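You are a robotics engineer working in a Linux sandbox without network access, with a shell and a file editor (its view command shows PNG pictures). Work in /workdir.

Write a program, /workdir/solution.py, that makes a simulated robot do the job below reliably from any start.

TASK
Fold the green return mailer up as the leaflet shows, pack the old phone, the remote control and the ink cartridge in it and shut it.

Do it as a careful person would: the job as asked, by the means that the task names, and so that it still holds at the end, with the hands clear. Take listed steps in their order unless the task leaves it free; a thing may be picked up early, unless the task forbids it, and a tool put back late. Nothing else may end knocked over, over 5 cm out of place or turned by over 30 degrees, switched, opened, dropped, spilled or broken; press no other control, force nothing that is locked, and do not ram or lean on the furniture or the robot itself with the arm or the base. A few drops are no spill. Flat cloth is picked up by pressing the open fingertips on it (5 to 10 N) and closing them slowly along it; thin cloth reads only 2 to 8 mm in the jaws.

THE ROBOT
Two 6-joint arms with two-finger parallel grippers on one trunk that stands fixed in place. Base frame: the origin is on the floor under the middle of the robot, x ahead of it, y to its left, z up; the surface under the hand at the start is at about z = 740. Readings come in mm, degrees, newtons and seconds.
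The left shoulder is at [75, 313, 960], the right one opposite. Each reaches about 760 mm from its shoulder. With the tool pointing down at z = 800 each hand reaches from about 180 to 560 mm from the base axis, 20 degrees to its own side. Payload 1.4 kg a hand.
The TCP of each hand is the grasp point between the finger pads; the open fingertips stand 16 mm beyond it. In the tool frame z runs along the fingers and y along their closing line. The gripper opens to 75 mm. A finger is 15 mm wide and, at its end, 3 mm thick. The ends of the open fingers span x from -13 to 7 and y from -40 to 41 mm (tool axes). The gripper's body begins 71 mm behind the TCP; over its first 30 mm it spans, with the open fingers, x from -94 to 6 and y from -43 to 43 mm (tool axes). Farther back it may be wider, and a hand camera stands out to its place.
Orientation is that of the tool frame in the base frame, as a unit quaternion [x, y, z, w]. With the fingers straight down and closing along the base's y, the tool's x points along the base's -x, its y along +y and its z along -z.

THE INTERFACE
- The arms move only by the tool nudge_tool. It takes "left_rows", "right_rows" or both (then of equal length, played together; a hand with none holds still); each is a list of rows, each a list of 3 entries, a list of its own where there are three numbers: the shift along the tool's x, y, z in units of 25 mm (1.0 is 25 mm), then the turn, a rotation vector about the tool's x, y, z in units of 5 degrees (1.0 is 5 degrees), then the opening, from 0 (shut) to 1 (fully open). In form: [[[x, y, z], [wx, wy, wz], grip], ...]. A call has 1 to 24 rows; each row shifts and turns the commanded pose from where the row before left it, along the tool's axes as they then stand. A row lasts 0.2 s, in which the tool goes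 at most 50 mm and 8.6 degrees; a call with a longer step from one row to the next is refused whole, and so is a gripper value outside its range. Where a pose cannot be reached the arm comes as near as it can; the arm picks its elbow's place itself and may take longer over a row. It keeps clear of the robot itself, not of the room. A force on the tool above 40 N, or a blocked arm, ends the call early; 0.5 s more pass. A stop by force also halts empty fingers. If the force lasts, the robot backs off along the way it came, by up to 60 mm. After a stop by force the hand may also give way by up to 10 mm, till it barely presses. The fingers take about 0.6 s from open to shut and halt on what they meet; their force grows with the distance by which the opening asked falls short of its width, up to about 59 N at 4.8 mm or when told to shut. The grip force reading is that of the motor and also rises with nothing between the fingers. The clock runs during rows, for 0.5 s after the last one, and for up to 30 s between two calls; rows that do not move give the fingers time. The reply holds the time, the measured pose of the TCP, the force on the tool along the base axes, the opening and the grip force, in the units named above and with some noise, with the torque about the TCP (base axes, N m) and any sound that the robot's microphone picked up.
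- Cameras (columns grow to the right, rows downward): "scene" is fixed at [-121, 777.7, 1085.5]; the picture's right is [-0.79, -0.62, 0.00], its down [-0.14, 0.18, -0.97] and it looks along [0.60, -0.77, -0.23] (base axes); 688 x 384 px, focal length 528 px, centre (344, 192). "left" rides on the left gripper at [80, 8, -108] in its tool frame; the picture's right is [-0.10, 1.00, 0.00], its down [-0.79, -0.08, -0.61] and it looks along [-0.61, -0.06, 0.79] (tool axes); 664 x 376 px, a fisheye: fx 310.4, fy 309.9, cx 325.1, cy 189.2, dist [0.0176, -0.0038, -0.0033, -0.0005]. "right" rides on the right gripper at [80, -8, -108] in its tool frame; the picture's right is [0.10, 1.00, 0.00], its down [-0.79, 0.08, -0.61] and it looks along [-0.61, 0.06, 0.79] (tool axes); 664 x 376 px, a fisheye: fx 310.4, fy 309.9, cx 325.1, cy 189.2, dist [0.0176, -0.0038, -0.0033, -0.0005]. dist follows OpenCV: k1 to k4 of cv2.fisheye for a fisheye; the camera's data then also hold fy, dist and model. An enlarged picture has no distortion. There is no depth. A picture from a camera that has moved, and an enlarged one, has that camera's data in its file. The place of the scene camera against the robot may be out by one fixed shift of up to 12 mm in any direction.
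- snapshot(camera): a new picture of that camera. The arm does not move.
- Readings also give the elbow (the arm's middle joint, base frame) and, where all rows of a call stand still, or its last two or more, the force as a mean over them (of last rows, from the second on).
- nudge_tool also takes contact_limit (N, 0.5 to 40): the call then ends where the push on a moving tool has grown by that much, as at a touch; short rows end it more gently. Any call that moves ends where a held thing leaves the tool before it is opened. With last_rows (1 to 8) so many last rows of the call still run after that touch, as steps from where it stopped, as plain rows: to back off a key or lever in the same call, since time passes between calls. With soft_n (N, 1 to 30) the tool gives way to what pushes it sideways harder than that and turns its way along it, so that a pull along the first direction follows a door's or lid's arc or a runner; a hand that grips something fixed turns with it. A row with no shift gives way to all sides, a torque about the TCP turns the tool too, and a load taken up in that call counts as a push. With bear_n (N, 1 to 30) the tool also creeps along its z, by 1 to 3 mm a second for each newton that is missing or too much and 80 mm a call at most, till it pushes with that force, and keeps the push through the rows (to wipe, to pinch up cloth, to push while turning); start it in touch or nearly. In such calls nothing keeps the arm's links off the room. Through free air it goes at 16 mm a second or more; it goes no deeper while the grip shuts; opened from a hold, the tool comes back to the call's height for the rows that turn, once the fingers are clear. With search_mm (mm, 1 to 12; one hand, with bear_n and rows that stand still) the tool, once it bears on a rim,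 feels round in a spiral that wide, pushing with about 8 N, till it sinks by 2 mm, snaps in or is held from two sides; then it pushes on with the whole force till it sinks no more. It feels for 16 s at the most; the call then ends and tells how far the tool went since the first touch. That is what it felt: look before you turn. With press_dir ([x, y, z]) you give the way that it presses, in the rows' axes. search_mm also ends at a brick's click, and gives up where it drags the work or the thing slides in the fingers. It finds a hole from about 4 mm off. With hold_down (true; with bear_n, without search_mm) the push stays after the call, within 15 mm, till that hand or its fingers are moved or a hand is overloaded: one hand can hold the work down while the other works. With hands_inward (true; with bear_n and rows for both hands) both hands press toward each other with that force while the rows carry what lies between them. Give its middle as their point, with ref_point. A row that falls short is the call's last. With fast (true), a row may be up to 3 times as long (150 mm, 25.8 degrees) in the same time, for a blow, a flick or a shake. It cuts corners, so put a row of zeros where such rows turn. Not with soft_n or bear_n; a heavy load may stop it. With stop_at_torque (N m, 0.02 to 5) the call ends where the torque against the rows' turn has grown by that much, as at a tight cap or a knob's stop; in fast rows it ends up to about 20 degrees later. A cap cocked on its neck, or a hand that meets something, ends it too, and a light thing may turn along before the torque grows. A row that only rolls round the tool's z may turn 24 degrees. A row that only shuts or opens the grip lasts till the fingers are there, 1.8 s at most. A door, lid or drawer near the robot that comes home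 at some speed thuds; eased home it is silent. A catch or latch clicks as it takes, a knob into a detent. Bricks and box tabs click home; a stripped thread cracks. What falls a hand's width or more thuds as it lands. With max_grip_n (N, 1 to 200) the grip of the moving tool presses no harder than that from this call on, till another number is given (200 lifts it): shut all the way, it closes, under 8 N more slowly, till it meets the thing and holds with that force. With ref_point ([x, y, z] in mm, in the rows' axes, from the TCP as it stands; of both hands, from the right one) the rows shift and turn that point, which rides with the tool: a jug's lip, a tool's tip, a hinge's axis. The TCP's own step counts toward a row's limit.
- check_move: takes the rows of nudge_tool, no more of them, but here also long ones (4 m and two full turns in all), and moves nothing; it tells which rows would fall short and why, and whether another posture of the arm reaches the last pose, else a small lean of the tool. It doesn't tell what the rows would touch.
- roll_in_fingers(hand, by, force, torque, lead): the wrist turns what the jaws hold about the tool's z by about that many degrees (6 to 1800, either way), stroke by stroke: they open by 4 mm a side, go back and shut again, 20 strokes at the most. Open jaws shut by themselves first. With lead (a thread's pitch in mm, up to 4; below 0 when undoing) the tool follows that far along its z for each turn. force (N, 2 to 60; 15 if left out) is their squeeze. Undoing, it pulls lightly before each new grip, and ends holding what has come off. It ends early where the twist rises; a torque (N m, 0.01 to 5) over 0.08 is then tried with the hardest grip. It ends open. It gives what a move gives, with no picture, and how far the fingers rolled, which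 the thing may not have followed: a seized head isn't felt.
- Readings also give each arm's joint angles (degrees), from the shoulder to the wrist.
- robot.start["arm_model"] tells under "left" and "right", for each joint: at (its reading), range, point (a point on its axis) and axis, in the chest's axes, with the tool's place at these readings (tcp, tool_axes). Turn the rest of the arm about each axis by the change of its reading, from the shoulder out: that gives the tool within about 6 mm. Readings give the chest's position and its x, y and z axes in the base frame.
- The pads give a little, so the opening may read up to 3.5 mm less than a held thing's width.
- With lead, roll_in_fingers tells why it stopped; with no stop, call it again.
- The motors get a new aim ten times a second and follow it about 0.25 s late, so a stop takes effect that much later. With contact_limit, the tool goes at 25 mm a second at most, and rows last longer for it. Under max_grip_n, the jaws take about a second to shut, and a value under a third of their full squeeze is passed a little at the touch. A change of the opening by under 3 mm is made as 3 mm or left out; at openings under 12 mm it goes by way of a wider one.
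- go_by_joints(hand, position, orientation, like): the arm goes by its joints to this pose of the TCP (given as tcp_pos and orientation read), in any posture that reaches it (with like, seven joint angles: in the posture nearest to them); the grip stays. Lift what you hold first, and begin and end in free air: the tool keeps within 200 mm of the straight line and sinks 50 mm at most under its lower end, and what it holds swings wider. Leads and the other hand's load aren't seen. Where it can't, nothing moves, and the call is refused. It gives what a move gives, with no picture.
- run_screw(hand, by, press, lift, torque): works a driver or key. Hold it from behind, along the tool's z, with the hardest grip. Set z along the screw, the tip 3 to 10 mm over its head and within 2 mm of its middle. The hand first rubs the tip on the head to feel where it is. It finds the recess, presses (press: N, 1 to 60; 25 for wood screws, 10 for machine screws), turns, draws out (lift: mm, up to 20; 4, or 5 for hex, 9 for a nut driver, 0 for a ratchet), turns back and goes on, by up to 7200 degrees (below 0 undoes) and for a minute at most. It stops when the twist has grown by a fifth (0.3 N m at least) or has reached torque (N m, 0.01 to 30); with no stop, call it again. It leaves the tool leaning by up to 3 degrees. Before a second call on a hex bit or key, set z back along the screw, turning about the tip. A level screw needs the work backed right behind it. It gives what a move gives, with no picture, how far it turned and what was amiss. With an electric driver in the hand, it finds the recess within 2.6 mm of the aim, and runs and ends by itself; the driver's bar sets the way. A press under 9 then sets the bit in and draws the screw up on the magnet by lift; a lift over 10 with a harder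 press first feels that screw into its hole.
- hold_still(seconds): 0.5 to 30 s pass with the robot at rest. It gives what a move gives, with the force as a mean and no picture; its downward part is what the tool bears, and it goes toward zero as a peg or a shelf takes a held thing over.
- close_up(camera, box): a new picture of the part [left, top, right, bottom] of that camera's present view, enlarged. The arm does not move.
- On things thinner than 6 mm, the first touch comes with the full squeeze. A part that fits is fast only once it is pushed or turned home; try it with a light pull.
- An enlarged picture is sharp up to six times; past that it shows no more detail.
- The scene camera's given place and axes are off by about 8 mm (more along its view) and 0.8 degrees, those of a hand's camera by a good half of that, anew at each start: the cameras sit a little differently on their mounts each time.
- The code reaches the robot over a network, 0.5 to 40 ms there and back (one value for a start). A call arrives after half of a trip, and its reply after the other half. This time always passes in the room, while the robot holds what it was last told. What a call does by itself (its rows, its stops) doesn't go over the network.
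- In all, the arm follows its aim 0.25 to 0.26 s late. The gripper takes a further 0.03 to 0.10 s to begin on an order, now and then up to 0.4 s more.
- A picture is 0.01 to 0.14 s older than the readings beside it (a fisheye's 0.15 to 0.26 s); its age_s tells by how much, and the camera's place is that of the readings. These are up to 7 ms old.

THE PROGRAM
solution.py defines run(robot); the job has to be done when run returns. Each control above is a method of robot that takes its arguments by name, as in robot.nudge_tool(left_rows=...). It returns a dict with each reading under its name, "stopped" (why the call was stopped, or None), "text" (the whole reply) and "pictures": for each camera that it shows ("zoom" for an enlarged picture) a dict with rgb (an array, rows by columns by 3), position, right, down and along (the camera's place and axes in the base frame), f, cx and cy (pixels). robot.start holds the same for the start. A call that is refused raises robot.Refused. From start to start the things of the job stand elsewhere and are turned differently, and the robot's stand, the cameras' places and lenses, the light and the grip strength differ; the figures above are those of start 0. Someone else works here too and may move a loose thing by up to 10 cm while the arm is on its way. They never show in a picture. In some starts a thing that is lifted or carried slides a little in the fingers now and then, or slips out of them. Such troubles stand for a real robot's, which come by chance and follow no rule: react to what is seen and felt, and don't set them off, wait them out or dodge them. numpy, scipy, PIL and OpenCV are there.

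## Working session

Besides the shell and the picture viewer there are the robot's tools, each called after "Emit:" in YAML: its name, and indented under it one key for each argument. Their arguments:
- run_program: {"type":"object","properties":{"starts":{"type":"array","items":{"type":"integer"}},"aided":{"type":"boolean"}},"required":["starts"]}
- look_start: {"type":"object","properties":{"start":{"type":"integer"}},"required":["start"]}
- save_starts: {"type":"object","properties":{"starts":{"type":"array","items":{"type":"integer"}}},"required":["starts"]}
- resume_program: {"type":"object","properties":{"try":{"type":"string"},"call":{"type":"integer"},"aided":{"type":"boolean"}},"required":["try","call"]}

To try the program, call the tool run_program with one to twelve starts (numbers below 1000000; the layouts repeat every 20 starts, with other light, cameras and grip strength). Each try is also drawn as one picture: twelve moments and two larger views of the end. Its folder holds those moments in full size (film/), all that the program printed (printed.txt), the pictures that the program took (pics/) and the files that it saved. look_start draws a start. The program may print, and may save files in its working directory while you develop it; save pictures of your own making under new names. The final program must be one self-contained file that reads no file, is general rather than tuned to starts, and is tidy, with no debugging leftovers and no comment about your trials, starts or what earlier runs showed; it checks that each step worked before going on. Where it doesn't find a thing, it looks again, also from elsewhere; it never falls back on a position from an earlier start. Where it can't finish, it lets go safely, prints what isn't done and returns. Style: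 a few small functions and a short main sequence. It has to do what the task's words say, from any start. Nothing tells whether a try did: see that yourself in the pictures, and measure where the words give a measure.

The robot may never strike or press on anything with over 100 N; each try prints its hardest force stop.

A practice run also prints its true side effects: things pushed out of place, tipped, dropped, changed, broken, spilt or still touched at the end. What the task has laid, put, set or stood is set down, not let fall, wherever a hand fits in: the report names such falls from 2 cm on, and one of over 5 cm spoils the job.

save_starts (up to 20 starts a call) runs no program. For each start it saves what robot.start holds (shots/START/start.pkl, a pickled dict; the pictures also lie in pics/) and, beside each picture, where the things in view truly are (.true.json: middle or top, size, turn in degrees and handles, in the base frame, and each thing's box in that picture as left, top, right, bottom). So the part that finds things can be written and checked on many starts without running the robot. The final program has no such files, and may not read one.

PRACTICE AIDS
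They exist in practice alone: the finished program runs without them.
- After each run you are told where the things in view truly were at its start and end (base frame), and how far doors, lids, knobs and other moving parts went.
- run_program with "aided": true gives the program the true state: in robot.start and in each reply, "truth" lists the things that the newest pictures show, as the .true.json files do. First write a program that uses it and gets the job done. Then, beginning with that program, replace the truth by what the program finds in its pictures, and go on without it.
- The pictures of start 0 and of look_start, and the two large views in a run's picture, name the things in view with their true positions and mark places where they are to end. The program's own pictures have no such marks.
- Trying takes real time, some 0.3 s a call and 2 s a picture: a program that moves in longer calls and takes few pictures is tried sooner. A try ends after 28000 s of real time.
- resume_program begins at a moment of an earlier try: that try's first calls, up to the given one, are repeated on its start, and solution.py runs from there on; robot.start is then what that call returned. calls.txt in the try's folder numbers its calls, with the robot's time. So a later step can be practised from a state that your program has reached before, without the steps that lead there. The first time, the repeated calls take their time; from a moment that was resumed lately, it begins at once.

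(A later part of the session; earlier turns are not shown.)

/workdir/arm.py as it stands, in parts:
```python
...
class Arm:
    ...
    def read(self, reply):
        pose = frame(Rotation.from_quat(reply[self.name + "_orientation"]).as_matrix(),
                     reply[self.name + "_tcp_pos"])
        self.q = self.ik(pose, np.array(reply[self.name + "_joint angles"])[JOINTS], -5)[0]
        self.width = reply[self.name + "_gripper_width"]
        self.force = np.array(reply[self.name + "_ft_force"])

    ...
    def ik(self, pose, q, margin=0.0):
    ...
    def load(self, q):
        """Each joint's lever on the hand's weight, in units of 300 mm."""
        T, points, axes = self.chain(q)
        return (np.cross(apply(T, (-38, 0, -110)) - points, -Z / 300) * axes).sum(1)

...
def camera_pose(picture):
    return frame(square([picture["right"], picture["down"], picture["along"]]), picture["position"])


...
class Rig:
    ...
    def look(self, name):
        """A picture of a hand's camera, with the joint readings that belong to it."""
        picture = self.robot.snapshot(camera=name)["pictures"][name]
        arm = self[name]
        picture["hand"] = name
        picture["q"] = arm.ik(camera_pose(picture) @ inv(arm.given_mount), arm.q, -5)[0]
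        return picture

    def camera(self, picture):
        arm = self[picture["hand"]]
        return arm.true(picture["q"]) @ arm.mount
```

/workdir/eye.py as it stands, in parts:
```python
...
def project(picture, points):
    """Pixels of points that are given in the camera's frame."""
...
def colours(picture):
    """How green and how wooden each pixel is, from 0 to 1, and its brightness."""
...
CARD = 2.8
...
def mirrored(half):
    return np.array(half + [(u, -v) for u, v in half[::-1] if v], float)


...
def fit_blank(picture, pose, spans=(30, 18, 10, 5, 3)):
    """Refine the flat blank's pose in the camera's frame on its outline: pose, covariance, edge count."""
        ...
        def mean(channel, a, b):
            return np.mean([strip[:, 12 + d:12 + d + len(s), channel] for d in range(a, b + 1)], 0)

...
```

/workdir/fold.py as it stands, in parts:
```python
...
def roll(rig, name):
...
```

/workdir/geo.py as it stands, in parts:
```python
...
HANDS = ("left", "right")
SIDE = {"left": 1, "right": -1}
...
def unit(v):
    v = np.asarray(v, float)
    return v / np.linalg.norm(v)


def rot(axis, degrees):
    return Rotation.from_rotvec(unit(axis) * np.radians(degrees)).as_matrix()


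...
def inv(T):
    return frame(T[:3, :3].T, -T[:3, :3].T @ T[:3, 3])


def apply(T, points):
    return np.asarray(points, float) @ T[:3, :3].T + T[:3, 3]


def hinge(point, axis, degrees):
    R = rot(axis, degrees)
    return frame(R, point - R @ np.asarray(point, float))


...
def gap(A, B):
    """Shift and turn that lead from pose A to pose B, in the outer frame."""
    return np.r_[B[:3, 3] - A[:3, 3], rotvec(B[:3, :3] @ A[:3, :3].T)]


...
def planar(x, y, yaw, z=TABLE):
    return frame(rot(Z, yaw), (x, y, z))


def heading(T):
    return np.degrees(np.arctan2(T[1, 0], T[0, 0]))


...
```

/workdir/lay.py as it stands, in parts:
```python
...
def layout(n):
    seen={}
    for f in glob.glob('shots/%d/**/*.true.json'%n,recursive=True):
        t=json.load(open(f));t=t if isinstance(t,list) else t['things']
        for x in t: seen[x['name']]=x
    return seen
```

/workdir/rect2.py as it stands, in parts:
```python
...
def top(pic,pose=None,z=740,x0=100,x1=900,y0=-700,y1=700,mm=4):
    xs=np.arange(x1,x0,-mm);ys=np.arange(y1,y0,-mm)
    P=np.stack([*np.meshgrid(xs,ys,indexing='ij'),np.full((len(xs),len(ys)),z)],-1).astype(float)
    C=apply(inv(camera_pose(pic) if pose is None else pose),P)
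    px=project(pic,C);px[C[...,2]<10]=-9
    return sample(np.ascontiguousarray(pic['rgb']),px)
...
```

```bash
cd /workdir; cat dry.py lay.py rect2.py mont.py; ls runs | tail -30; cat shots/5/pics/*left*.true.json | head -c 3500
```

```text
from lid import *
import pickle
S=pickle.load(open('shots/5/start.pkl','rb'))
PARTS=np.array([(95,0,-115),(108,0,-115),(95,12,-104),(95,-12,-104),(-94,43,-60),(-94,-43,-60),(-94,43,-100),(-94,-43,-100),(6,43,-66),(6,-43,-66),(6,40,16),(6,-40,16)],float)
class Bot:
    def hold_still(self,seconds): pass
class Dry(Rig):
    def __init__(s,box):
        s.robot=Bot();s.arms={h:Arm(S,h) for h in HANDS};s.heard=['click'];s.box=box;s.minx=999;s.far=[];s.worst=0
        s.angle=dict(lo=28,ro=28,lt=0,rt=0,li=40,ri=40)
        for h in HANDS:
            a=s[h];a.q=a.solve(tool((320,SIDE[h]*290,900)),a.home)[0];a.restart()
    def send(s,rows,**o):
        for h,r in rows.items():
            a=s[h];a.q=a.aim;a.width=max(2,a.grip*75)
            for _,T in r:
                p=apply(T,PARTS);m=(p[:,2]>795)&(p[:,2]<870)
                if m.any(): s.minx=min(s.minx,p[m,0].min())
                if h=='left': s.far+=list(p)+list(apply(T,[(-44+50*np.cos(t),50*np.sin(t),-190) for t in range(6)]))
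        s.heard=['click']
    def anchor(s,h): s[h].restart()
    def settle(s,*a,**k): pass
    def note(s,*a): pass
def test(op,x,y,yaw=0):
    r=Dry(planar(x,y,yaw))
    try: op(r)
    except Failed as e: return 'X',r
    return ('p' if r.minx<175 else '.'),r
def table(name,op,xs=(310,325,340,355,370,385,400),ys=(-130,-90,-50,0,50,90)):
    print(name.ljust(12),' | '.join(''.join(test(op,x,y)[0] for x in xs) for y in ys),flush=True)
import json,glob,numpy as np
from geo import *
def layout(n):
    seen={}
    for f in glob.glob('shots/%d/**/*.true.json'%n,recursive=True):
        t=json.load(open(f));t=t if isinstance(t,list) else t['things']
        for x in t: seen[x['name']]=x
    return seen
from eye import *
import pickle
def top(pic,pose=None,z=740,x0=100,x1=900,y0=-700,y1=700,mm=4):
    xs=np.arange(x1,x0,-mm);ys=np.arange(y1,y0,-mm)
    P=np.stack([*np.meshgrid(xs,ys,indexing='ij'),np.full((len(xs),len(ys)),z)],-1).astype(float)
    C=apply(inv(camera_pose(pic) if pose is None else pose),P)
    px=project(pic,C);px[C[...,2]<10]=-9
    return sample(np.ascontiguousarray(pic['rgb']),px)
def grid(im,x1=900,y1=700,mm=4):
    im=im.copy()
    for x in range(200,x1,100):
        for y in range(-600,y1,100):
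            cv2.circle(im,(int((y1-y)/mm),int((x1-x)/mm)),2 if y==0 or x==400 else 1,(255,0,0) if y==0 or x==400 else (255,255,0),-1)
    return im
import sys
from PIL import Image, ImageDraw
def mont(files, out, cols=2, scale=1.0):
    ims=[Image.open(f).convert('RGB') for f in files]
    ims=[i.resize((int(i.width*scale),int(i.height*scale)),Image.LANCZOS) for i in ims]
    w=max(i.width for i in ims); h=max(i.height for i in ims)
    rows=(len(ims)+cols-1)//cols
    W=Image.new('RGB',(w*cols,h*rows))
    for k,(i,f) in enumerate(zip(ims,files)):
        W.paste(i,((k%cols)*w,(k//cols)*h))
        ImageDraw.Draw(W).text(((k%cols)*w+3,(k//cols)*h+3),f.split('/')[-1][:-4],fill=(255,255,0))
    W.save(out)
if __name__=='__main__':
    mont(sys.argv[4:],sys.argv[1],int(sys.argv[2]),float(sys.argv[3]))
042_start5
043_start5
044_start5
045_start5
046_start5
047_start5
048_start5
049_start5
050_start5
051_start5
052_start5
053_start5
054_start5
055_start5
056_start5
057_start5
058_start5
059_start5
060_start5
061_start5
062_start5
063_start5
064_start5
065_start5
066_start5
067_start5
068_start5
069_start5
070_start5
071_start5
{"time_s": 0.0, "things": [{"name": "green return mailer", "centre": [303.0, 58.0, 741.0], "size": [196.0, 113.0, 3.0], "yaw": -92.0, "tilt": 0, "foot_top_z": [740.0, 743.0], "box": [36, 100, 141, 176]}, {"name": "old phone", "centre": [527.0, -242.0, 748.0], "size": [44.0, 102.0, 16.0], "yaw": -64.0, "tilt": 0, "foot_top_z": [740.0, 756.0], "box": [37, 219, 72, 255]}, {"name": "green return mailer inside", "top": [307.0, 57.0, 743.0], "size": [152.0, 86.0], "yaw": -92.0}, {"name": "remote control", "centre": [517.0, 308.0, 748.0], "size": [38.0, 110.0, 16.0], "yaw": -3.0, "tilt": 0, "foot_top_z": [740.0, 756.0], "box": [262, 226, 279, 248]}, {"name":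 "ink cartridge", "centre": [599.0, 212.0, 748.0], "size": [48.0, 77.0, 16.0], "yaw": -90.0, "tilt": 0, "foot_top_z": [740.0, 756.0]}, {"name": "green return mailer right wall top", "centre": [297.0, -117.0, 741.0], "moves": "turns", "axis": [-1.0, 0.04, 0.0], "pivot": [297.0, -114.0, 741.0], "now": 0.0, "shut_open": [90.0, 0.0], "box": [18, 125, 47, 176]}, {"name": "green return mailer right outer wall", "centre": [298.0, -77.0, 741.0], "moves": "turns", "axis": [-1.0, 0.04, 0.0], "pivot": [300.0, -41.0, 741.0], "now": -0.0, "shut_open": [90.0, 0.0], "box": [18, 117, 68, 178]}, {"name": "green return mailer right inner wall", "centre": [295.0, -156.0, 741.0], "handles": [[294.0, -185.0, 741.0]], "moves": "turns", "axis": [-1.0, 0.04, 0.0], "pivot": [297.0, -120.0, 741.0], "now": 0.0, "shut_open": [90.0, 0.0], "box": [4, 125, 45, 177]}, {"name": "green return mailer right back ear", "centre": [390.0, -66.0, 741.0], "handles": [[386.0, -85.0, 741.0]], "moves": "turns", "axis": [-1.0, 0.04, 0.0], "pivot": [394.0, -41.0, 741.0], "now": 0.0, "shut_open": [90.0, 0.0], "box": [52, 175, 81, 202]}, {"name": "green return mailer right front ear", "centre": [207.0, -59.0, 741.0], "handles": [[211.0, -79.0, 741.0]], "moves": "turns", "axis": [-1.0, 0.04, 0.0], "pivot": [206.0, -34.0, 741.0], "now": -0.0, "shut_open": [90.0, 0.0], "box": [13, 82, 46, 128]}, {"name": "green return mailer right lid wing", "centre": [483.0, -63.0, 741.0], "handles": [[492.0, -93.0, 741.0]], "moves": "turns", "axis": [-1.0, 0.04, 0.0], "pivot": [483.0, -36.0, 741.0], "now": 0.0, "shut_open": [90.0, 0.0], "box": [76, 203, 106, 240]}, {"name": "green return mailer back wall", "centre": [397.0, 54.0, 741.0], "moves": "turns", "axis": [-0.04, -1.0, 0.0], "pivot": [360.0, 55.0, 741.0], "now": -0.0, "shut_open":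 [90.0, 0.0], "box": [66, 168, 152, 205]}, {"name": "green return mailer front wall", "centre": [211.0, 61.0, 741.0], "moves": "turns", "axis": [0.04, 1.0, 0.0], "pivot": [247.0, 60.0, 741.0], "now": -0.0, "shut_open": [90.0, 0.0], "box": [21, 54, 118, 127]}, {"name": "green return mailer lid", "centre": [488.0, 51.0, 741.0], "moves": "turns", "axis": [-0.04, -1.0, 0.0], "pivot": [433.0, 53.0, 741.0], "now": -0.0, "shut_open": [90.0, 0.0], "box": [84, 201, 171, 247]}, {"name": "green return mailer left inner wall", "centre": [311.0, 271.0, 741.0], "handles": [[312.0, 300.0, 741.0]], "moves": "turns", "axis": [1.0, -0.04, 0.0], "pivot": [310.0, 235.0, 741.0], "now": 0.0, "shut_open": [90.0, 0.0], "box": [150, 91, 220, 164]}, {"name": "green return mailer left back ear", "centre": [399.0, 174.0, 741.0], "handles": [[396.0, 194.0, 741.0]], "moves": "turns", "axis": [1.0, -0.04, 0.0], "pivot": [401.0, 149.0, 741.0], "now": 0.0, "shut_open": [90.0, 0.0], "box": [136, 168, 173, 202]}]}
```

View /workdir/start0/pics/000_scene.png

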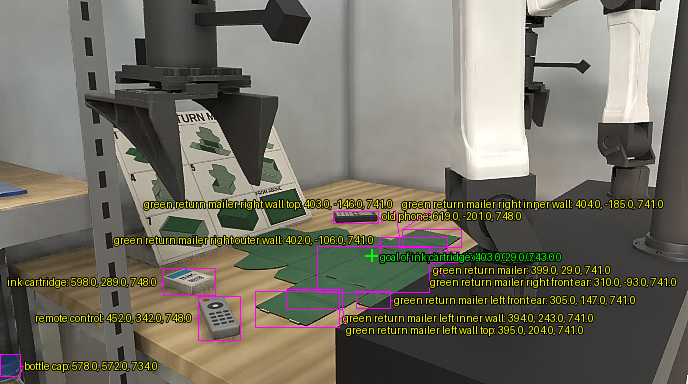

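```bash
cd /workdir && python3 - <<'E'
from lay import *
import pickle,collections
names=collections.Counter();sz=collections.defaultdict(set)
for n in range(20):
    L=layout(n)
    for k,v in L.items():
        if 'mailer ' in k: continue
        names[k]+=1
        if k in('green return mailer','old phone','remote control','ink cartridge'): sz[k].add((tuple(v['size']),tuple(v['foot_top_z'])))
        elif abs(v['centre'][1])<520: print(n,k,v['centre'],v['size'])
    S=pickle.load(open('shots/%d/start.pkl'%n,'rb'))
    print(n,np.round(S['left_tcp_pos']),np.round(S['right_tcp_pos']),S['chest position'],end=' | ' if n%2==0 else '\n')
print(names);print(dict(sz))
E
ls runs/071_start5; sed -n 1,12p runs/058_start5/calls.txt | cut -c1-150
```

```text
0 [ 232.  497. 1005.] [ 285. -423.  979.] [-0.0, 0.0, 959.9] | 1 [ 286.  170. 1015.] [265. -53. 951.] [-0.0, 0.1, 959.8]
2 [ 296.  153. 1021.] [318. -99. 951.] [-0.0, -0.1, 960.1] | 3 bottle cap [578.0, 472.0, 734.0] [32.0, 32.0, 13.0]
3 [324. 529. 958.] [ 313. -108.  972.] [0.0, 0.1, 960.1]
4 [291. 412. 981.] [ 316. -238. 1004.] [-0.1, -0.1, 960.1] | 5 [234. 494. 996.] [ 315. -104.  952.] [0.0, 0.1, 960.0]
6 [ 296.  154. 1007.] [325. -75. 953.] [0.1, 0.1, 959.8] | 7 [346. 262. 992.] [ 257.  -91. 1014.] [0.1, 0.2, 960.0]
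8 bottle cap [528.0, 422.0, 734.0] [32.0, 32.0, 13.0]
8 [343. 501. 950.] [ 342. -200.  951.] [-0.1, -0.0, 960.0] | 9 [ 301.  255. 1003.] [323. -83. 953.] [-0.2, -0.1, 960.0]
10 [296. 152. 980.] [258. -84. 990.] [-0.2, -0.1, 960.0] | 11 [261. 461. 981.] [ 305. -130.  951.] [-0.1, -0.2, 959.9]
12 [332. 218. 977.] [ 305. -131.  988.] [-0.0, 0.3, 959.8] | 13 [327. 525. 952.] [ 317. -104.  951.] [-0.2, 0.0, 960.1]
14 [316. 104. 987.] [ 302. -146. 1014.] [-0.2, -0.1, 960.0] | 15 [266. 457. 981.] [ 314. -108.  989.] [-0.1, -0.0, 960.0]
16 bottle cap [578.0, 372.0, 734.0] [32.0, 32.0, 13.0]
16 [374. 450. 944.] [ 300. -257.  949.] [0.1, 0.1, 960.0] | 17 [322. 231. 972.] [324. -79. 952.] [0.1, -0.2, 959.9]
18 [332. 214. 992.] [323. -85. 951.] [0.1, -0.0, 960.1] | 19 [ 297.  261. 1025.] [267. -60. 981.] [-0.1, -0.1, 959.9]
Counter({'green return mailer': 20, 'old phone': 20, 'remote control': 20, 'ink cartridge': 20, 'bottle cap': 4})
{'green return mailer': {((196.0, 113.0, 3.0), (740.0, 743.0))}, 'old phone': {((44.0, 102.0, 16.0), (740.0, 756.0))}, 'remote control': {((38.0, 110.0, 16.0), (740.0, 756.0))}, 'ink cartridge': {((48.0, 77.0, 16.0), (740.0, 756.0))}}
calls.txt
ck_shut_1120.1.pkl
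film
film.png
log.txt
pics
printed.txt
solution.py
1 2.0 s nudge_tool
2 3.3 s nudge_tool
3 4.0 s nudge_tool
4 4.1 s snapshot
5 5.7 s nudge_tool
6 6.4 s nudge_tool
7 6.4 s snapshot
8 9.0 s nudge_tool
9 9.7 s nudge_tool
10 9.8 s snapshot
11 12.6 s nudge_tool
12 13.4 s nudge_tool
```

```bash
cd /workdir && cat > card.py <<'E'
from eye import *
# ------------------------------------------------------ tracking the mailer

SIDE_PANELS = {
    "outer": ("base", 98.2, [(-57.5, 98.2), (-57.5, 171.4), (57.5, 171.4), (57.5, 98.2)]),
    "top": ("outer", 171.4, [(-54, 171.4), (-53.2, 178), (53.2, 178), (54, 171.4)]),
    "inner": ("top", 178, [(-53.2, 178), (-50.6, 249.3), (50.6, 249.3), (53.2, 178)]),
    "front ear": ("front", 95, [(-127.4, 95), (-125.4, 122.8), (-111.4, 147), (-62, 147), (-60.1, 95)]),
    "back ear": ("back", 95, [(127.4, 95), (125.4, 122.8), (111.4, 147), (62, 147), (60.1, 95)]),
    "wing": ("lid", 87, [(132.5, 87), (137.5, 105), (152.7, 127.4), (179, 150.7), (209.5, 150.7), (233.2, 87)])}
MIDDLE_PANELS = {
    "base": (None, 0, [(-56.5, 98.2), (56.5, 98.2)]),
    "front": ("base", -56.5, [(-119, 0), (-124.5, 9.5), (-129.7, 11), (-129.7, 95.3), (-56.5, 95.3)]),
    "back": ("base", 56.5, [(56.5, 95.3), (129.6, 95.3)]),
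    "lid": ("back", 129.6, [(129.6, 87.4), (239, 87.4)]),
    "tuck": ("lid", 239, [(239, 82.4), (285.5, 82.4), (299.8, 76.4), (305.7, 62.4)])}


def ring(corners, z=0.0):
    """Points along a polygon, so close together that a fisheye does not bend what lies between them."""
    corners = np.c_[corners, np.full(len(corners), z)]
    return np.vstack([np.linspace(a, b, 1 + int(np.linalg.norm(b - a) / 25), endpoint=False)
                      for a, b in zip(corners, np.roll(corners, -1, 0, ))])


def all_panels():
    """Each panel's parent, a point on its crease, the crease's direction and its outline in the flat blank."""
    panels = {part: (parent, np.array([u, 0, CARD / 2]), -Y if u >= 0 else Y, ring(mirrored(half)))
              for part, (parent, u, half) in MIDDLE_PANELS.items()}
    for name, s in SIDE.items():
        for part, (parent, v, corners) in SIDE_PANELS.items():
            panels[name + " " + part] = (parent if parent in MIDDLE_PANELS else name + " " + parent,
                                         np.array([0, s * v, CARD / 2]), s * X, ring(np.array(corners) * (1, s)))
    return panels


PANELS = all_panels()


def folded(box, angles):
    """The pose of each panel."""
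    poses = {None: box}
    for part, (parent, point, axis, _) in PANELS.items():
        poses[part] = poses[parent] @ hinge(point, axis, angles[part]) if angles.get(part) else poses[parent]
    return poses


def silhouette(picture, polygons):
    """The pixels that polygons in the base frame cover."""
    pixels = project(picture, apply(picture["into"], np.vstack(polygons)))
    pixels = np.round(np.clip(pixels, -2000, 2000) * 16).astype(np.int32)
    mask = np.zeros(picture["rgb"].shape[:2], np.uint8)
    for part in np.split(pixels, np.cumsum([len(p) for p in polygons])[:-1]):
        cv2.fillPoly(mask, [part], 1, shift=4)
    return mask


def mailer_mask(picture, poses):
    """The pixels of the faces that the panels turn to the camera."""
    eye = inv(picture["into"])[:3, 3]
    return silhouette(picture, [apply(poses[part], outline + CARD * Z * ((eye - poses[part][:3, 3]) @ poses[part][:3, 2] > 0))
                                for part, (_, _, _, outline) in PANELS.items()])


def total(weights, mask):
    return cv2.mean(weights, mask)[0] * cv2.countNonZero(mask)


def climb(score, x, strides):
    """Better the score by steps along one number at a time, with ever shorter strides."""
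    x, best = np.array(x, float), score(x)
    for stride in strides:
        for _ in range(6):
            before = best
            for step in np.diag(stride * np.ones(len(x))):
                for way in (step, -step):
                    while (value := score(x + way)) > best:
                        x, best = x + way, value
            if best == before:
                break
    return x


def fit_mailer(pictures, box, angles, worked=(), anywhere=False):
    """The pose and the angles at which the mailer best covers what is green, and how well it does so."""
    parts = list(angles)
    first = np.array([box[0, 3], box[1, 3], heading(box)] + [angles[part] for part in parts])
    cost = np.array([0, 0, 0] + [0.005 if part in worked else 0.3 for part in parts])
    weights = []
    for picture in pictures:
        green, wood, light = cv2.split(colours(picture))
        weights.append(green - (1 - green) * np.maximum(wood, 0.4 * (light > 60)).astype(np.float32))

    def masks(x):
        poses = folded(planar(*x[:3]), dict(zip(parts, x[3:])))
        return [mailer_mask(picture, poses) for picture in pictures]

    def score(x):
        return sum(map(total, weights, masks(x))) - cost @ (x - first) ** 2

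    x = first
    if anywhere:
        shifts = np.arange(-160, 161, 40)
        x = max((x + np.r_[a, b, c, np.zeros(len(parts))] for a in shifts for b in shifts for c in (-25, 0, 25)), key=score)
        x = np.r_[climb(lambda y: score(np.r_[y, first[3:]]), x[:3], (16, 6)), first[3:]]
    for stride in (3, 1):
        for i in (3 + parts.index(part) for part in worked):
            x = max((np.r_[x[:i], angle, x[i + 1:]] for angle in (x[i], *range(0, 115, 6))), key=score)
        x = climb(score, x, (stride, stride / 2.5))
    good = sum(total(np.maximum(w, 0), mask) for w, mask in zip(weights, masks(x)))
    bad = sum(total(np.maximum(-w, 0), mask) for w, mask in zip(weights, masks(x)))
    return planar(*x[:3]), dict(zip(parts, x[3:])), good / (good + bad + 1000)
E
python3 - <<'E'
import re
s=open('/workdir/geo.py').read()
s=s.replace('''    return Rotation.from_rotvec(unit(axis) * np.radians(degrees)).as_matrix()
''','''    return cv2.Rodrigues(unit(axis) * np.radians(degrees))[0]
''')
open('/workdir/geo.py','w').write(s)
s=open('/workdir/arm.py').read()
s=s.replace('''        picture["q"] = arm.ik(camera_pose(picture) @ inv(arm.given_mount), arm.q, -5)[0]
''','''        picture["q"] = arm.ik(camera_pose(picture) @ inv(arm.given_mount), arm.q, -5)[0]
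        picture["into"] = inv(self.camera(picture))
''')
open('/workdir/arm.py','w').write(s)
s=open('/workdir/fold.py').read().replace('from eye import *','from card import *');open('/workdir/fold.py','w').write(s)
E
python3 - <<'E'
import os;os.chdir('/workdir')
from card import *
import pickle,time
from lay import layout
for n in range(20):
    S=pickle.load(open('shots/%d/start.pkl'%n,'rb'));b=layout(n)['green return mailer'];out=''
    for h in HANDS:
        p=S['pictures'][h];p['into']=inv(camera_pose(p));t=time.time()
        box,_,q=fit_mailer([p],planar(340,-20,0),{},anywhere=True)
        pose,sp,cnt=fit_blank(p,p['into']@box)
        out+=' %s d=%s q%.2f n%d %.1fs'%(h,np.round(gap(planar(*b['centre'][:2],b['yaw']+90),box)[[0,1,5]]),q,cnt,time.time()-t)
    print(n,out)
E
```

```text
0  left d=[-12.  18.   2.] q0.82 n309 0.3s right d=[-9. -5. -1.] q0.86 n312 0.3s
1  left d=[ 10. -31.  -3.] q0.97 n334 0.3s right d=[-1. -2.  1.] q0.97 n306 0.3s
2  left d=[ 2. -7.  0.] q0.97 n339 0.3s right d=[-6. 24. -1.] q0.98 n254 0.3s
3  left d=[41. 17.  6.] q0.88 n272 0.3s right d=[ 6. 28. -6.] q0.94 n293 0.3s
4  left d=[ 57. -22.   1.] q0.92 n302 0.3s right d=[ 7.  0. -3.] q0.97 n323 0.3s
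5  left d=[ 4. 25.  1.] q0.90 n327 0.3s right d=[ 8. 19. -1.] q0.98 n242 0.3s
6  left d=[ 0. 31. -0.] q0.92 n253 0.3s right d=[-3. 27.  2.] q0.97 n252 0.3s
7  left d=[-15.   5.  -3.] q0.97 n222 0.3s right d=[-15. -27.   0.] q0.92 n269 0.3s
8  left d=[7. 2. 1.] q0.92 n215 0.3s right d=[12. 10. -3.] q0.98 n265 0.3s
9  left d=[ 31. -13.   1.] q0.96 n324 0.3s right d=[-4. 14.  2.] q0.98 n271 0.3s
10  left d=[-12.  -0.  -1.] q0.90 n286 0.3s right d=[ 1. 13.  4.] q0.96 n262 0.3s
11  left d=[ 6. 20.  1.] q0.84 n272 0.3s right d=[ 1. -1. -4.] q0.93 n249 0.3s
12  left d=[-7. -2. -1.] q0.97 n230 0.3s right d=[ -5. -14.  -1.] q0.93 n258 0.3s
13  left d=[-32. -26.  -2.] q0.91 n214 0.3s right d=[-13.  20.   1.] q0.97 n290 0.3s
14  left d=[-6. -4. -2.] q0.97 n291 0.3s right d=[ 5. -4. -1.] q0.95 n289 0.3s
15  left d=[-10.  18.   0.] q0.87 n286 0.3s right d=[10. 14. -1.] q0.97 n319 0.3s
16  left d=[13. 29. -1.] q0.85 n211 0.3s right d=[-14.  -8.   3.] q0.91 n310 0.3s
17  left d=[10. -1.  0.] q0.95 n281 0.3s right d=[-10.  -9.   0.] q0.97 n255 0.3s
18  left d=[-7. -2. -2.] q0.96 n235 0.3s right d=[14. 11. -2.] q0.98 n252 0.3s
19  left d=[-3.  6. -4.] q0.95 n268 0.3s right d=[-16.  -5.   2.] q0.94 n257 0.3s
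```

```bash
cd /workdir && python3 - <<'E'
import os;os.chdir('/workdir')
from card import *
import pickle,time
from lay import layout
from rect2 import top
ims=[]
for n in (4,7,12,13,16,18):
    S=pickle.load(open('shots/%d/start.pkl'%n,'rb'));b=layout(n)['green return mailer'];B=planar(*b['centre'][:2],b['yaw']+90)
    row=[]
    for h in HANDS:
        p=S['pictures'][h];p['into']=inv(camera_pose(p))
        box,_,q=fit_mailer([p],planar(340,-20,0),{},anywhere=True)
        pose,sp,cnt=fit_blank(p,p['into']@box)
        im=top(p,B@inv(pose),740,x0=150,x1=900,y0=-560,y1=480,mm=4).copy()
        for x in (400,600,650,700):
            for y in range(-400,401,100): cv2.circle(im,(int((480-y)/4),int((900-x)/4)),1,(255,0,0),-1)
        cv2.putText(im,str(n),(3,14),0,.5,(255,255,0));row.append(im)
    ims.append(np.hstack(row))
cv2.imwrite('v/a.png',np.vstack([np.hstack(ims[i:i+2]) for i in (0,2,4)])[...,::-1])
E
```

```text
(no output)
```

View /workdir/v/a.png

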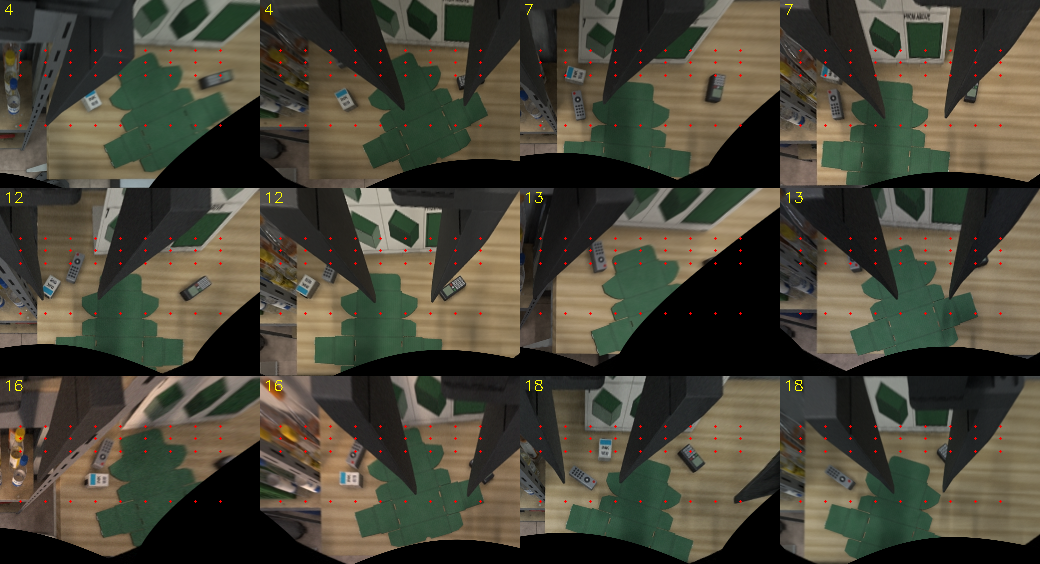

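```bash
cd /workdir && for r in 042 049 051 055 056 057 058 067 068; do echo "== $r"; sed -n '/^def trial/,$p' runs/${r}_start5/solution.py; done; for r in 049 051 056 058; do cat runs/${r}_start5/log.txt | cut -c1-150; done
```

```text
== 042
def trial(robot):
    rig=restore(robot)
    for h in HANDS: sync(rig);back_ear(rig,h)
    for h in HANDS: sync(rig);front_ear(rig,h)
    mark(rig,'fe');sync(rig);curl(rig,'left');mark(rig,'curl')
    if min(ang(rig,'li'))<30: return
    sync(rig);raise_back_wall(rig,'left',0,47);raise_back_wall(rig,'right',47,90);mark(rig,'held');scene(rig,(0,0,70))
    sync(rig);roll(rig,'left');mark(rig,'rolled');scene(rig,(0,0,70))

== 049
def trial(robot):
    rig=restore(robot)
    sync(rig);curl(rig,'right');mark(rig,'curled')
    sync(rig);raise_back_wall(rig,'left',0,47);sync(rig);raise_back_wall(rig,'right',47,90,35);mark(rig,'held')
    sync(rig);roll(rig,'left');sync(rig);latch(rig,'left');mark(rig,'latched');scene(rig,(0,0,70))
    let_go(rig,'right');rig.note('free');mark(rig,'free');scene(rig,(0,0,70))

== 051
def trial(robot):
    rig=restore(robot)
    sync(rig);roll(rig,'left');mark(rig,'rolled');sync(rig);latch(rig,'left');mark(rig,'latched');scene(rig,(0,0,70))
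    let_go(rig,'right');rig.note('free');mark(rig,'free');scene(rig,(0,0,70))

== 055
def trial(robot):
    rig=restore(robot)
    rig.anchor('right')
    rig.squeeze('left',15);rig.move(pushes={'left':-5*Z},left=[rig['left'].goal]*3)
    sync(rig);roll(rig,'right');mark(rig,'rolled');sync(rig);latch(rig,'right')
    let_go(rig,'right');let_go(rig,'left');rig.note('free');mark(rig,'tray');scene(rig,(0,0,70))

== 056
def trial(robot):
    rig=restore(robot)
    sync(rig);latch(rig,'right')
    let_go(rig,'right');let_go(rig,'left');rig.note('free');mark(rig,'tray')
    for h in HANDS: rig.look(h)
    log([(t['name'],t.get('size'),t.get('yaw')) for t in rig.reply['truth'] if 'mailer' not in t['name']])

== 057
def trial(robot):
    rig=restore(robot);sync(rig);rig.look('right');rig.look('left')
    p=thing(rig,'phone');pick(rig,'right',p,44);lay_in(rig,'right',44,0,-14);rig.look('right');thing(rig,'phone');rig.note('');sync(rig)
    p=thing(rig,'remote');tow(rig,'left',p,np.array([400,290,TABLE]));rig.look('left');p=thing(rig,'remote')
    pick(rig,'left',p,38);lay_in(rig,'left',38,1,-7);rig.look('left');thing(rig,'remote');rig.note('');sync(rig)
    p=thing(rig,'cart');tow(rig,'left',p,np.array([420,290,TABLE]));rig.look('left');p=thing(rig,'cart')
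    pick(rig,'left',p,48);lay_in(rig,'left',48,2,-7);rig.move(left=tool((330,120,930)));rig.look('left');rig.note('');sync(rig)
    for k in ('phone','remote','cart'): thing(rig,k)
    park(rig,'left');mark(rig,'packed')

== 058
def trial(robot):
    rig=restore(robot);sync(rig);rig.look('right');rig.look('left')
    for level,(k,h,w) in enumerate((('phone','right',44),('remote','left',38),('cart','left',48))):
        p=thing(rig,k);tow(rig,h,p,np.array([320,rig.box[1,3]+SIDE[h]*245,TABLE]));rig.look(h);p=thing(rig,k)
        pick(rig,h,p,w);lay_in(rig,h,w,level,-7 if level else -14);rig.look(h);thing(rig,k);rig.note('');sync(rig)
    rig.move(left=tool((330,120,930)));rig.look('left');rig.note('');sync(rig)
    for k in ('phone','remote','cart'): thing(rig,k)
    park(rig,'left');mark(rig,'packed')

== 067
def trial(robot):
    rig=restore(robot);sync(rig)
    crease_wing(rig,'left');sync(rig)
    crease_wing(rig,'right');mark(rig,'wings');sync(rig)
    crease_tuck(rig,'left');mark(rig,'tuck');sync(rig);scene(rig,(0,0,100))
    shut(rig,'right',rig.angle.get('Lid',0),rig.angle['Tuck']);mark(rig,'shut');scene(rig,(0,0,50))

== 068
def trial(robot):
    rig=restore(robot);sync(rig)
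    crease_tuck(rig,'left');mark(rig,'tuck');sync(rig);scene(rig,(0,0,100))
    shut(rig,'right',rig.angle.get('Lid',0),rig.angle['Tuck']);mark(rig,'shut');scene(rig,(0,0,50))

restored /workdir/runs/042_start5/ck_curl_459.3.pkl 0.3999999999999204
prised down[80,-2.3 6,1.0] shut[76,-1.8 11,0.4] 6[76,5.2 10,0.8] R[   8 -208   22] off[2 1 1] w66 ri=37 [344,15,742 y0 t0]
behind R[   3 -219    7] off[-3 -1 -0] w75 ri=14 [345,18,741 y0 t0]
carried R[   7 -160   63] off[1 7 1] w75 ro=6 rt=12 ri=51
back R[   3 -211   29] off[-2  2 -1] w75 ro=0 rt=1 ri=24
behind R[   2 -216    7] off[-4  2 -1] w75
carried R[  10 -148   52] off[ 4 10  1] w75 ro=9 rt=12 ri=53 [345,19,741 y0 t0]
on R[  10 -143   67] off[4 4 1] w75 ro=18 ri=48
on R[  10 -128   81] off[4 4 2] w75 ro=29 ri=52
on R[  9 -99  96] off[3 7 3] w75 ro=47 ri=60
on R[  9 -74 105] off[ 3 11  7] w75 ro=64
on R[  9 -48 106] off[ 3 13  8] w75 ro=79
curled ro=37 rt=1 ri=34
MARK curled 534.1
pinched L[87 94 24] off[-1 -1  2] w2 [344,19,742 y0 t0]
raised L[50 98 39] off[-12   3   1] w2 B=44 [332,23,741 y-2 t0]
pinched R[ 68 -95  43] off[-1  0 -2] w2 rbe=90 ro=35 [333,23,741 y-2 t0]
slid L[98 98 38] off[-9  2  0] w2 R[106 -94  44] off[ 2  0 -2] w2 lbe=90 [371,22,741 y-1 t0]
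raised R[ 65 -95  39] off[-6 -1 -3] w2 B=86 lbe=89 [365,21,741 y-3 t0]
MARK held 564.1
FAILED ['stops so far: 1', 'stopped in row 7 (left hand): the arm was blocked; the commanded pose is now the measured one'] [('roll', 'flap.go(30, [fl
restored /workdir/runs/049_start5/ck_held_564.1.pkl 0.5000000000000355
centred L[ 4 91 25] off[ 0  1 -0] w12 lo=90 lt=55 li=121 [365,18,742 y-2 t0]
MARK rolled 588.8
tilted L[10 95 18] off[-5  1 -1] w9 lt=60 li=120 [366,18,742 y-3 t0]
palm 6 [-3.4  2.3 17.4] L[10 95 16] off[-5  0  4] w9 lt=62 li=118
palm 12 [-4.4  2.  24.7] L[10 96 14] off[-5  1  2] w9 lt=72 li=108
palm 16 [-3.2  0.6 26.8] L[10 96 13] off[-5  2  1] w9 lt=77 li=103
palm 20 [-3.3  0.8 27.3] L[ 8 97  9] off[-7  2 -2] w9 lt=80 li=100 click, click
more [-4.3  2.4 31. ] L[ 5 98  7] off[-10   3  -4] w9
opened L[13 96 17] off[-2  1 -2] w26 li=98 [367,18,742 y-3 t0]
MARK latched 610.7
free F=88 [362,26,741 y-6 t0]
MARK free 617.1
restored /workdir/runs/055_start5/ck_rolled_653.6.pkl 0.6000000000000085
tilted R[  9 -95  19] off[-6 -1 -0] w9 ri=120 [366,21,742 y-2 t0]
palm 8 [-3.5 -0.1 18.3] R[ 10 -96  16] off[-5 -1  4] w9 ri=118 [367,21,742 y-2 t0]
palm 16 [-4.5  0.5 25. ] R[ 10 -96  13] off[-5 -1  2] w9 ri=105
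palm 20 [-3.6  0.5 27.7] R[  9 -97  12] off[-6 -2  1] w9 B=89 ri=100 click, click
opened R[ 14 -95  20] off[-1 -0  1] w26 [367,20,742 y-2 t0]
free li=100 [370,18,741 y-2 t0]
MARK tray 684.9
[('old phone', [44.0, 102.0, 16.0], -64.0), ('remote control', [38.0, 110.0, 16.0], -3.0), ('ink cartridge', [48.0, 77.0, 16.0], -90.0)]
restored /workdir/runs/056_start5/ck_tray_684.9.pkl 0.0999999999999659
    phone [527.0, -242.0, 748.0] 26.0 0 [ 169. -253.    8.]
on it 10 R[ 167 -253   15] off[-1 -0 -1] w0 rt=80
towed R[ -35 -248   16] off[-6 -1  0] w0
    phone [326.0, -233.0, 748.0] 19.0 0 [ -33. -253.    8.]
picked R[ -33 -252   26] off[ 0  1 -2] w44
down R[ 14 -16  11] off[-2 -2  0] w44
    phone [382.0, 2.0, 751.0] 88.0 0 [ 13. -15.  11.]
 [368,18,741 y-1 t0]
    remote [517.0, 308.0, 748.0] 87.0 0 [141. 294.   8.]
on it 10 L[138 295  14] off[-3  1 -2] w0
towed L[-56 244  16] off[-12   1   0] w0
    remote [321.0, 264.0, 748.0] 86.0 0 [-54. 245.   8.]
picked L[-53 244  26] off[ 1 -0 -2] w37
down L[15 -4 27] off[-1  2  1] w37
    remote [379.0, 12.0, 767.0] 88.0 0 [11. -6. 27.]

    cart [599.0, 212.0, 748.0] 0.0 0 [225. 200.   8.]
on it 15 L[224 202  14] off[-1  1 -3] w1
towed L[-56 245  16] off[-12   1   0] w1
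    cart [320.0, 261.0, 748.0] 9.0 0 [-55. 242.   8.]
picked L[-57 242  26] off[-2 -0 -2] w47
down L[14 -6 43] off[-2  1  0] w47
    cart [379.0, 9.0, 783.0] 268.0 0 [11. -9. 43.]


    phone [382.0, 2.0, 751.0] 88.0 0 [ 14. -16.  11.]
    remote [379.0, 12.0, 767.0] 89.0 0 [11. -6. 27.]
    cart [379.0, 9.0, 783.0] 268.0 0 [11. -9. 43.]
MARK packed 863.9
```

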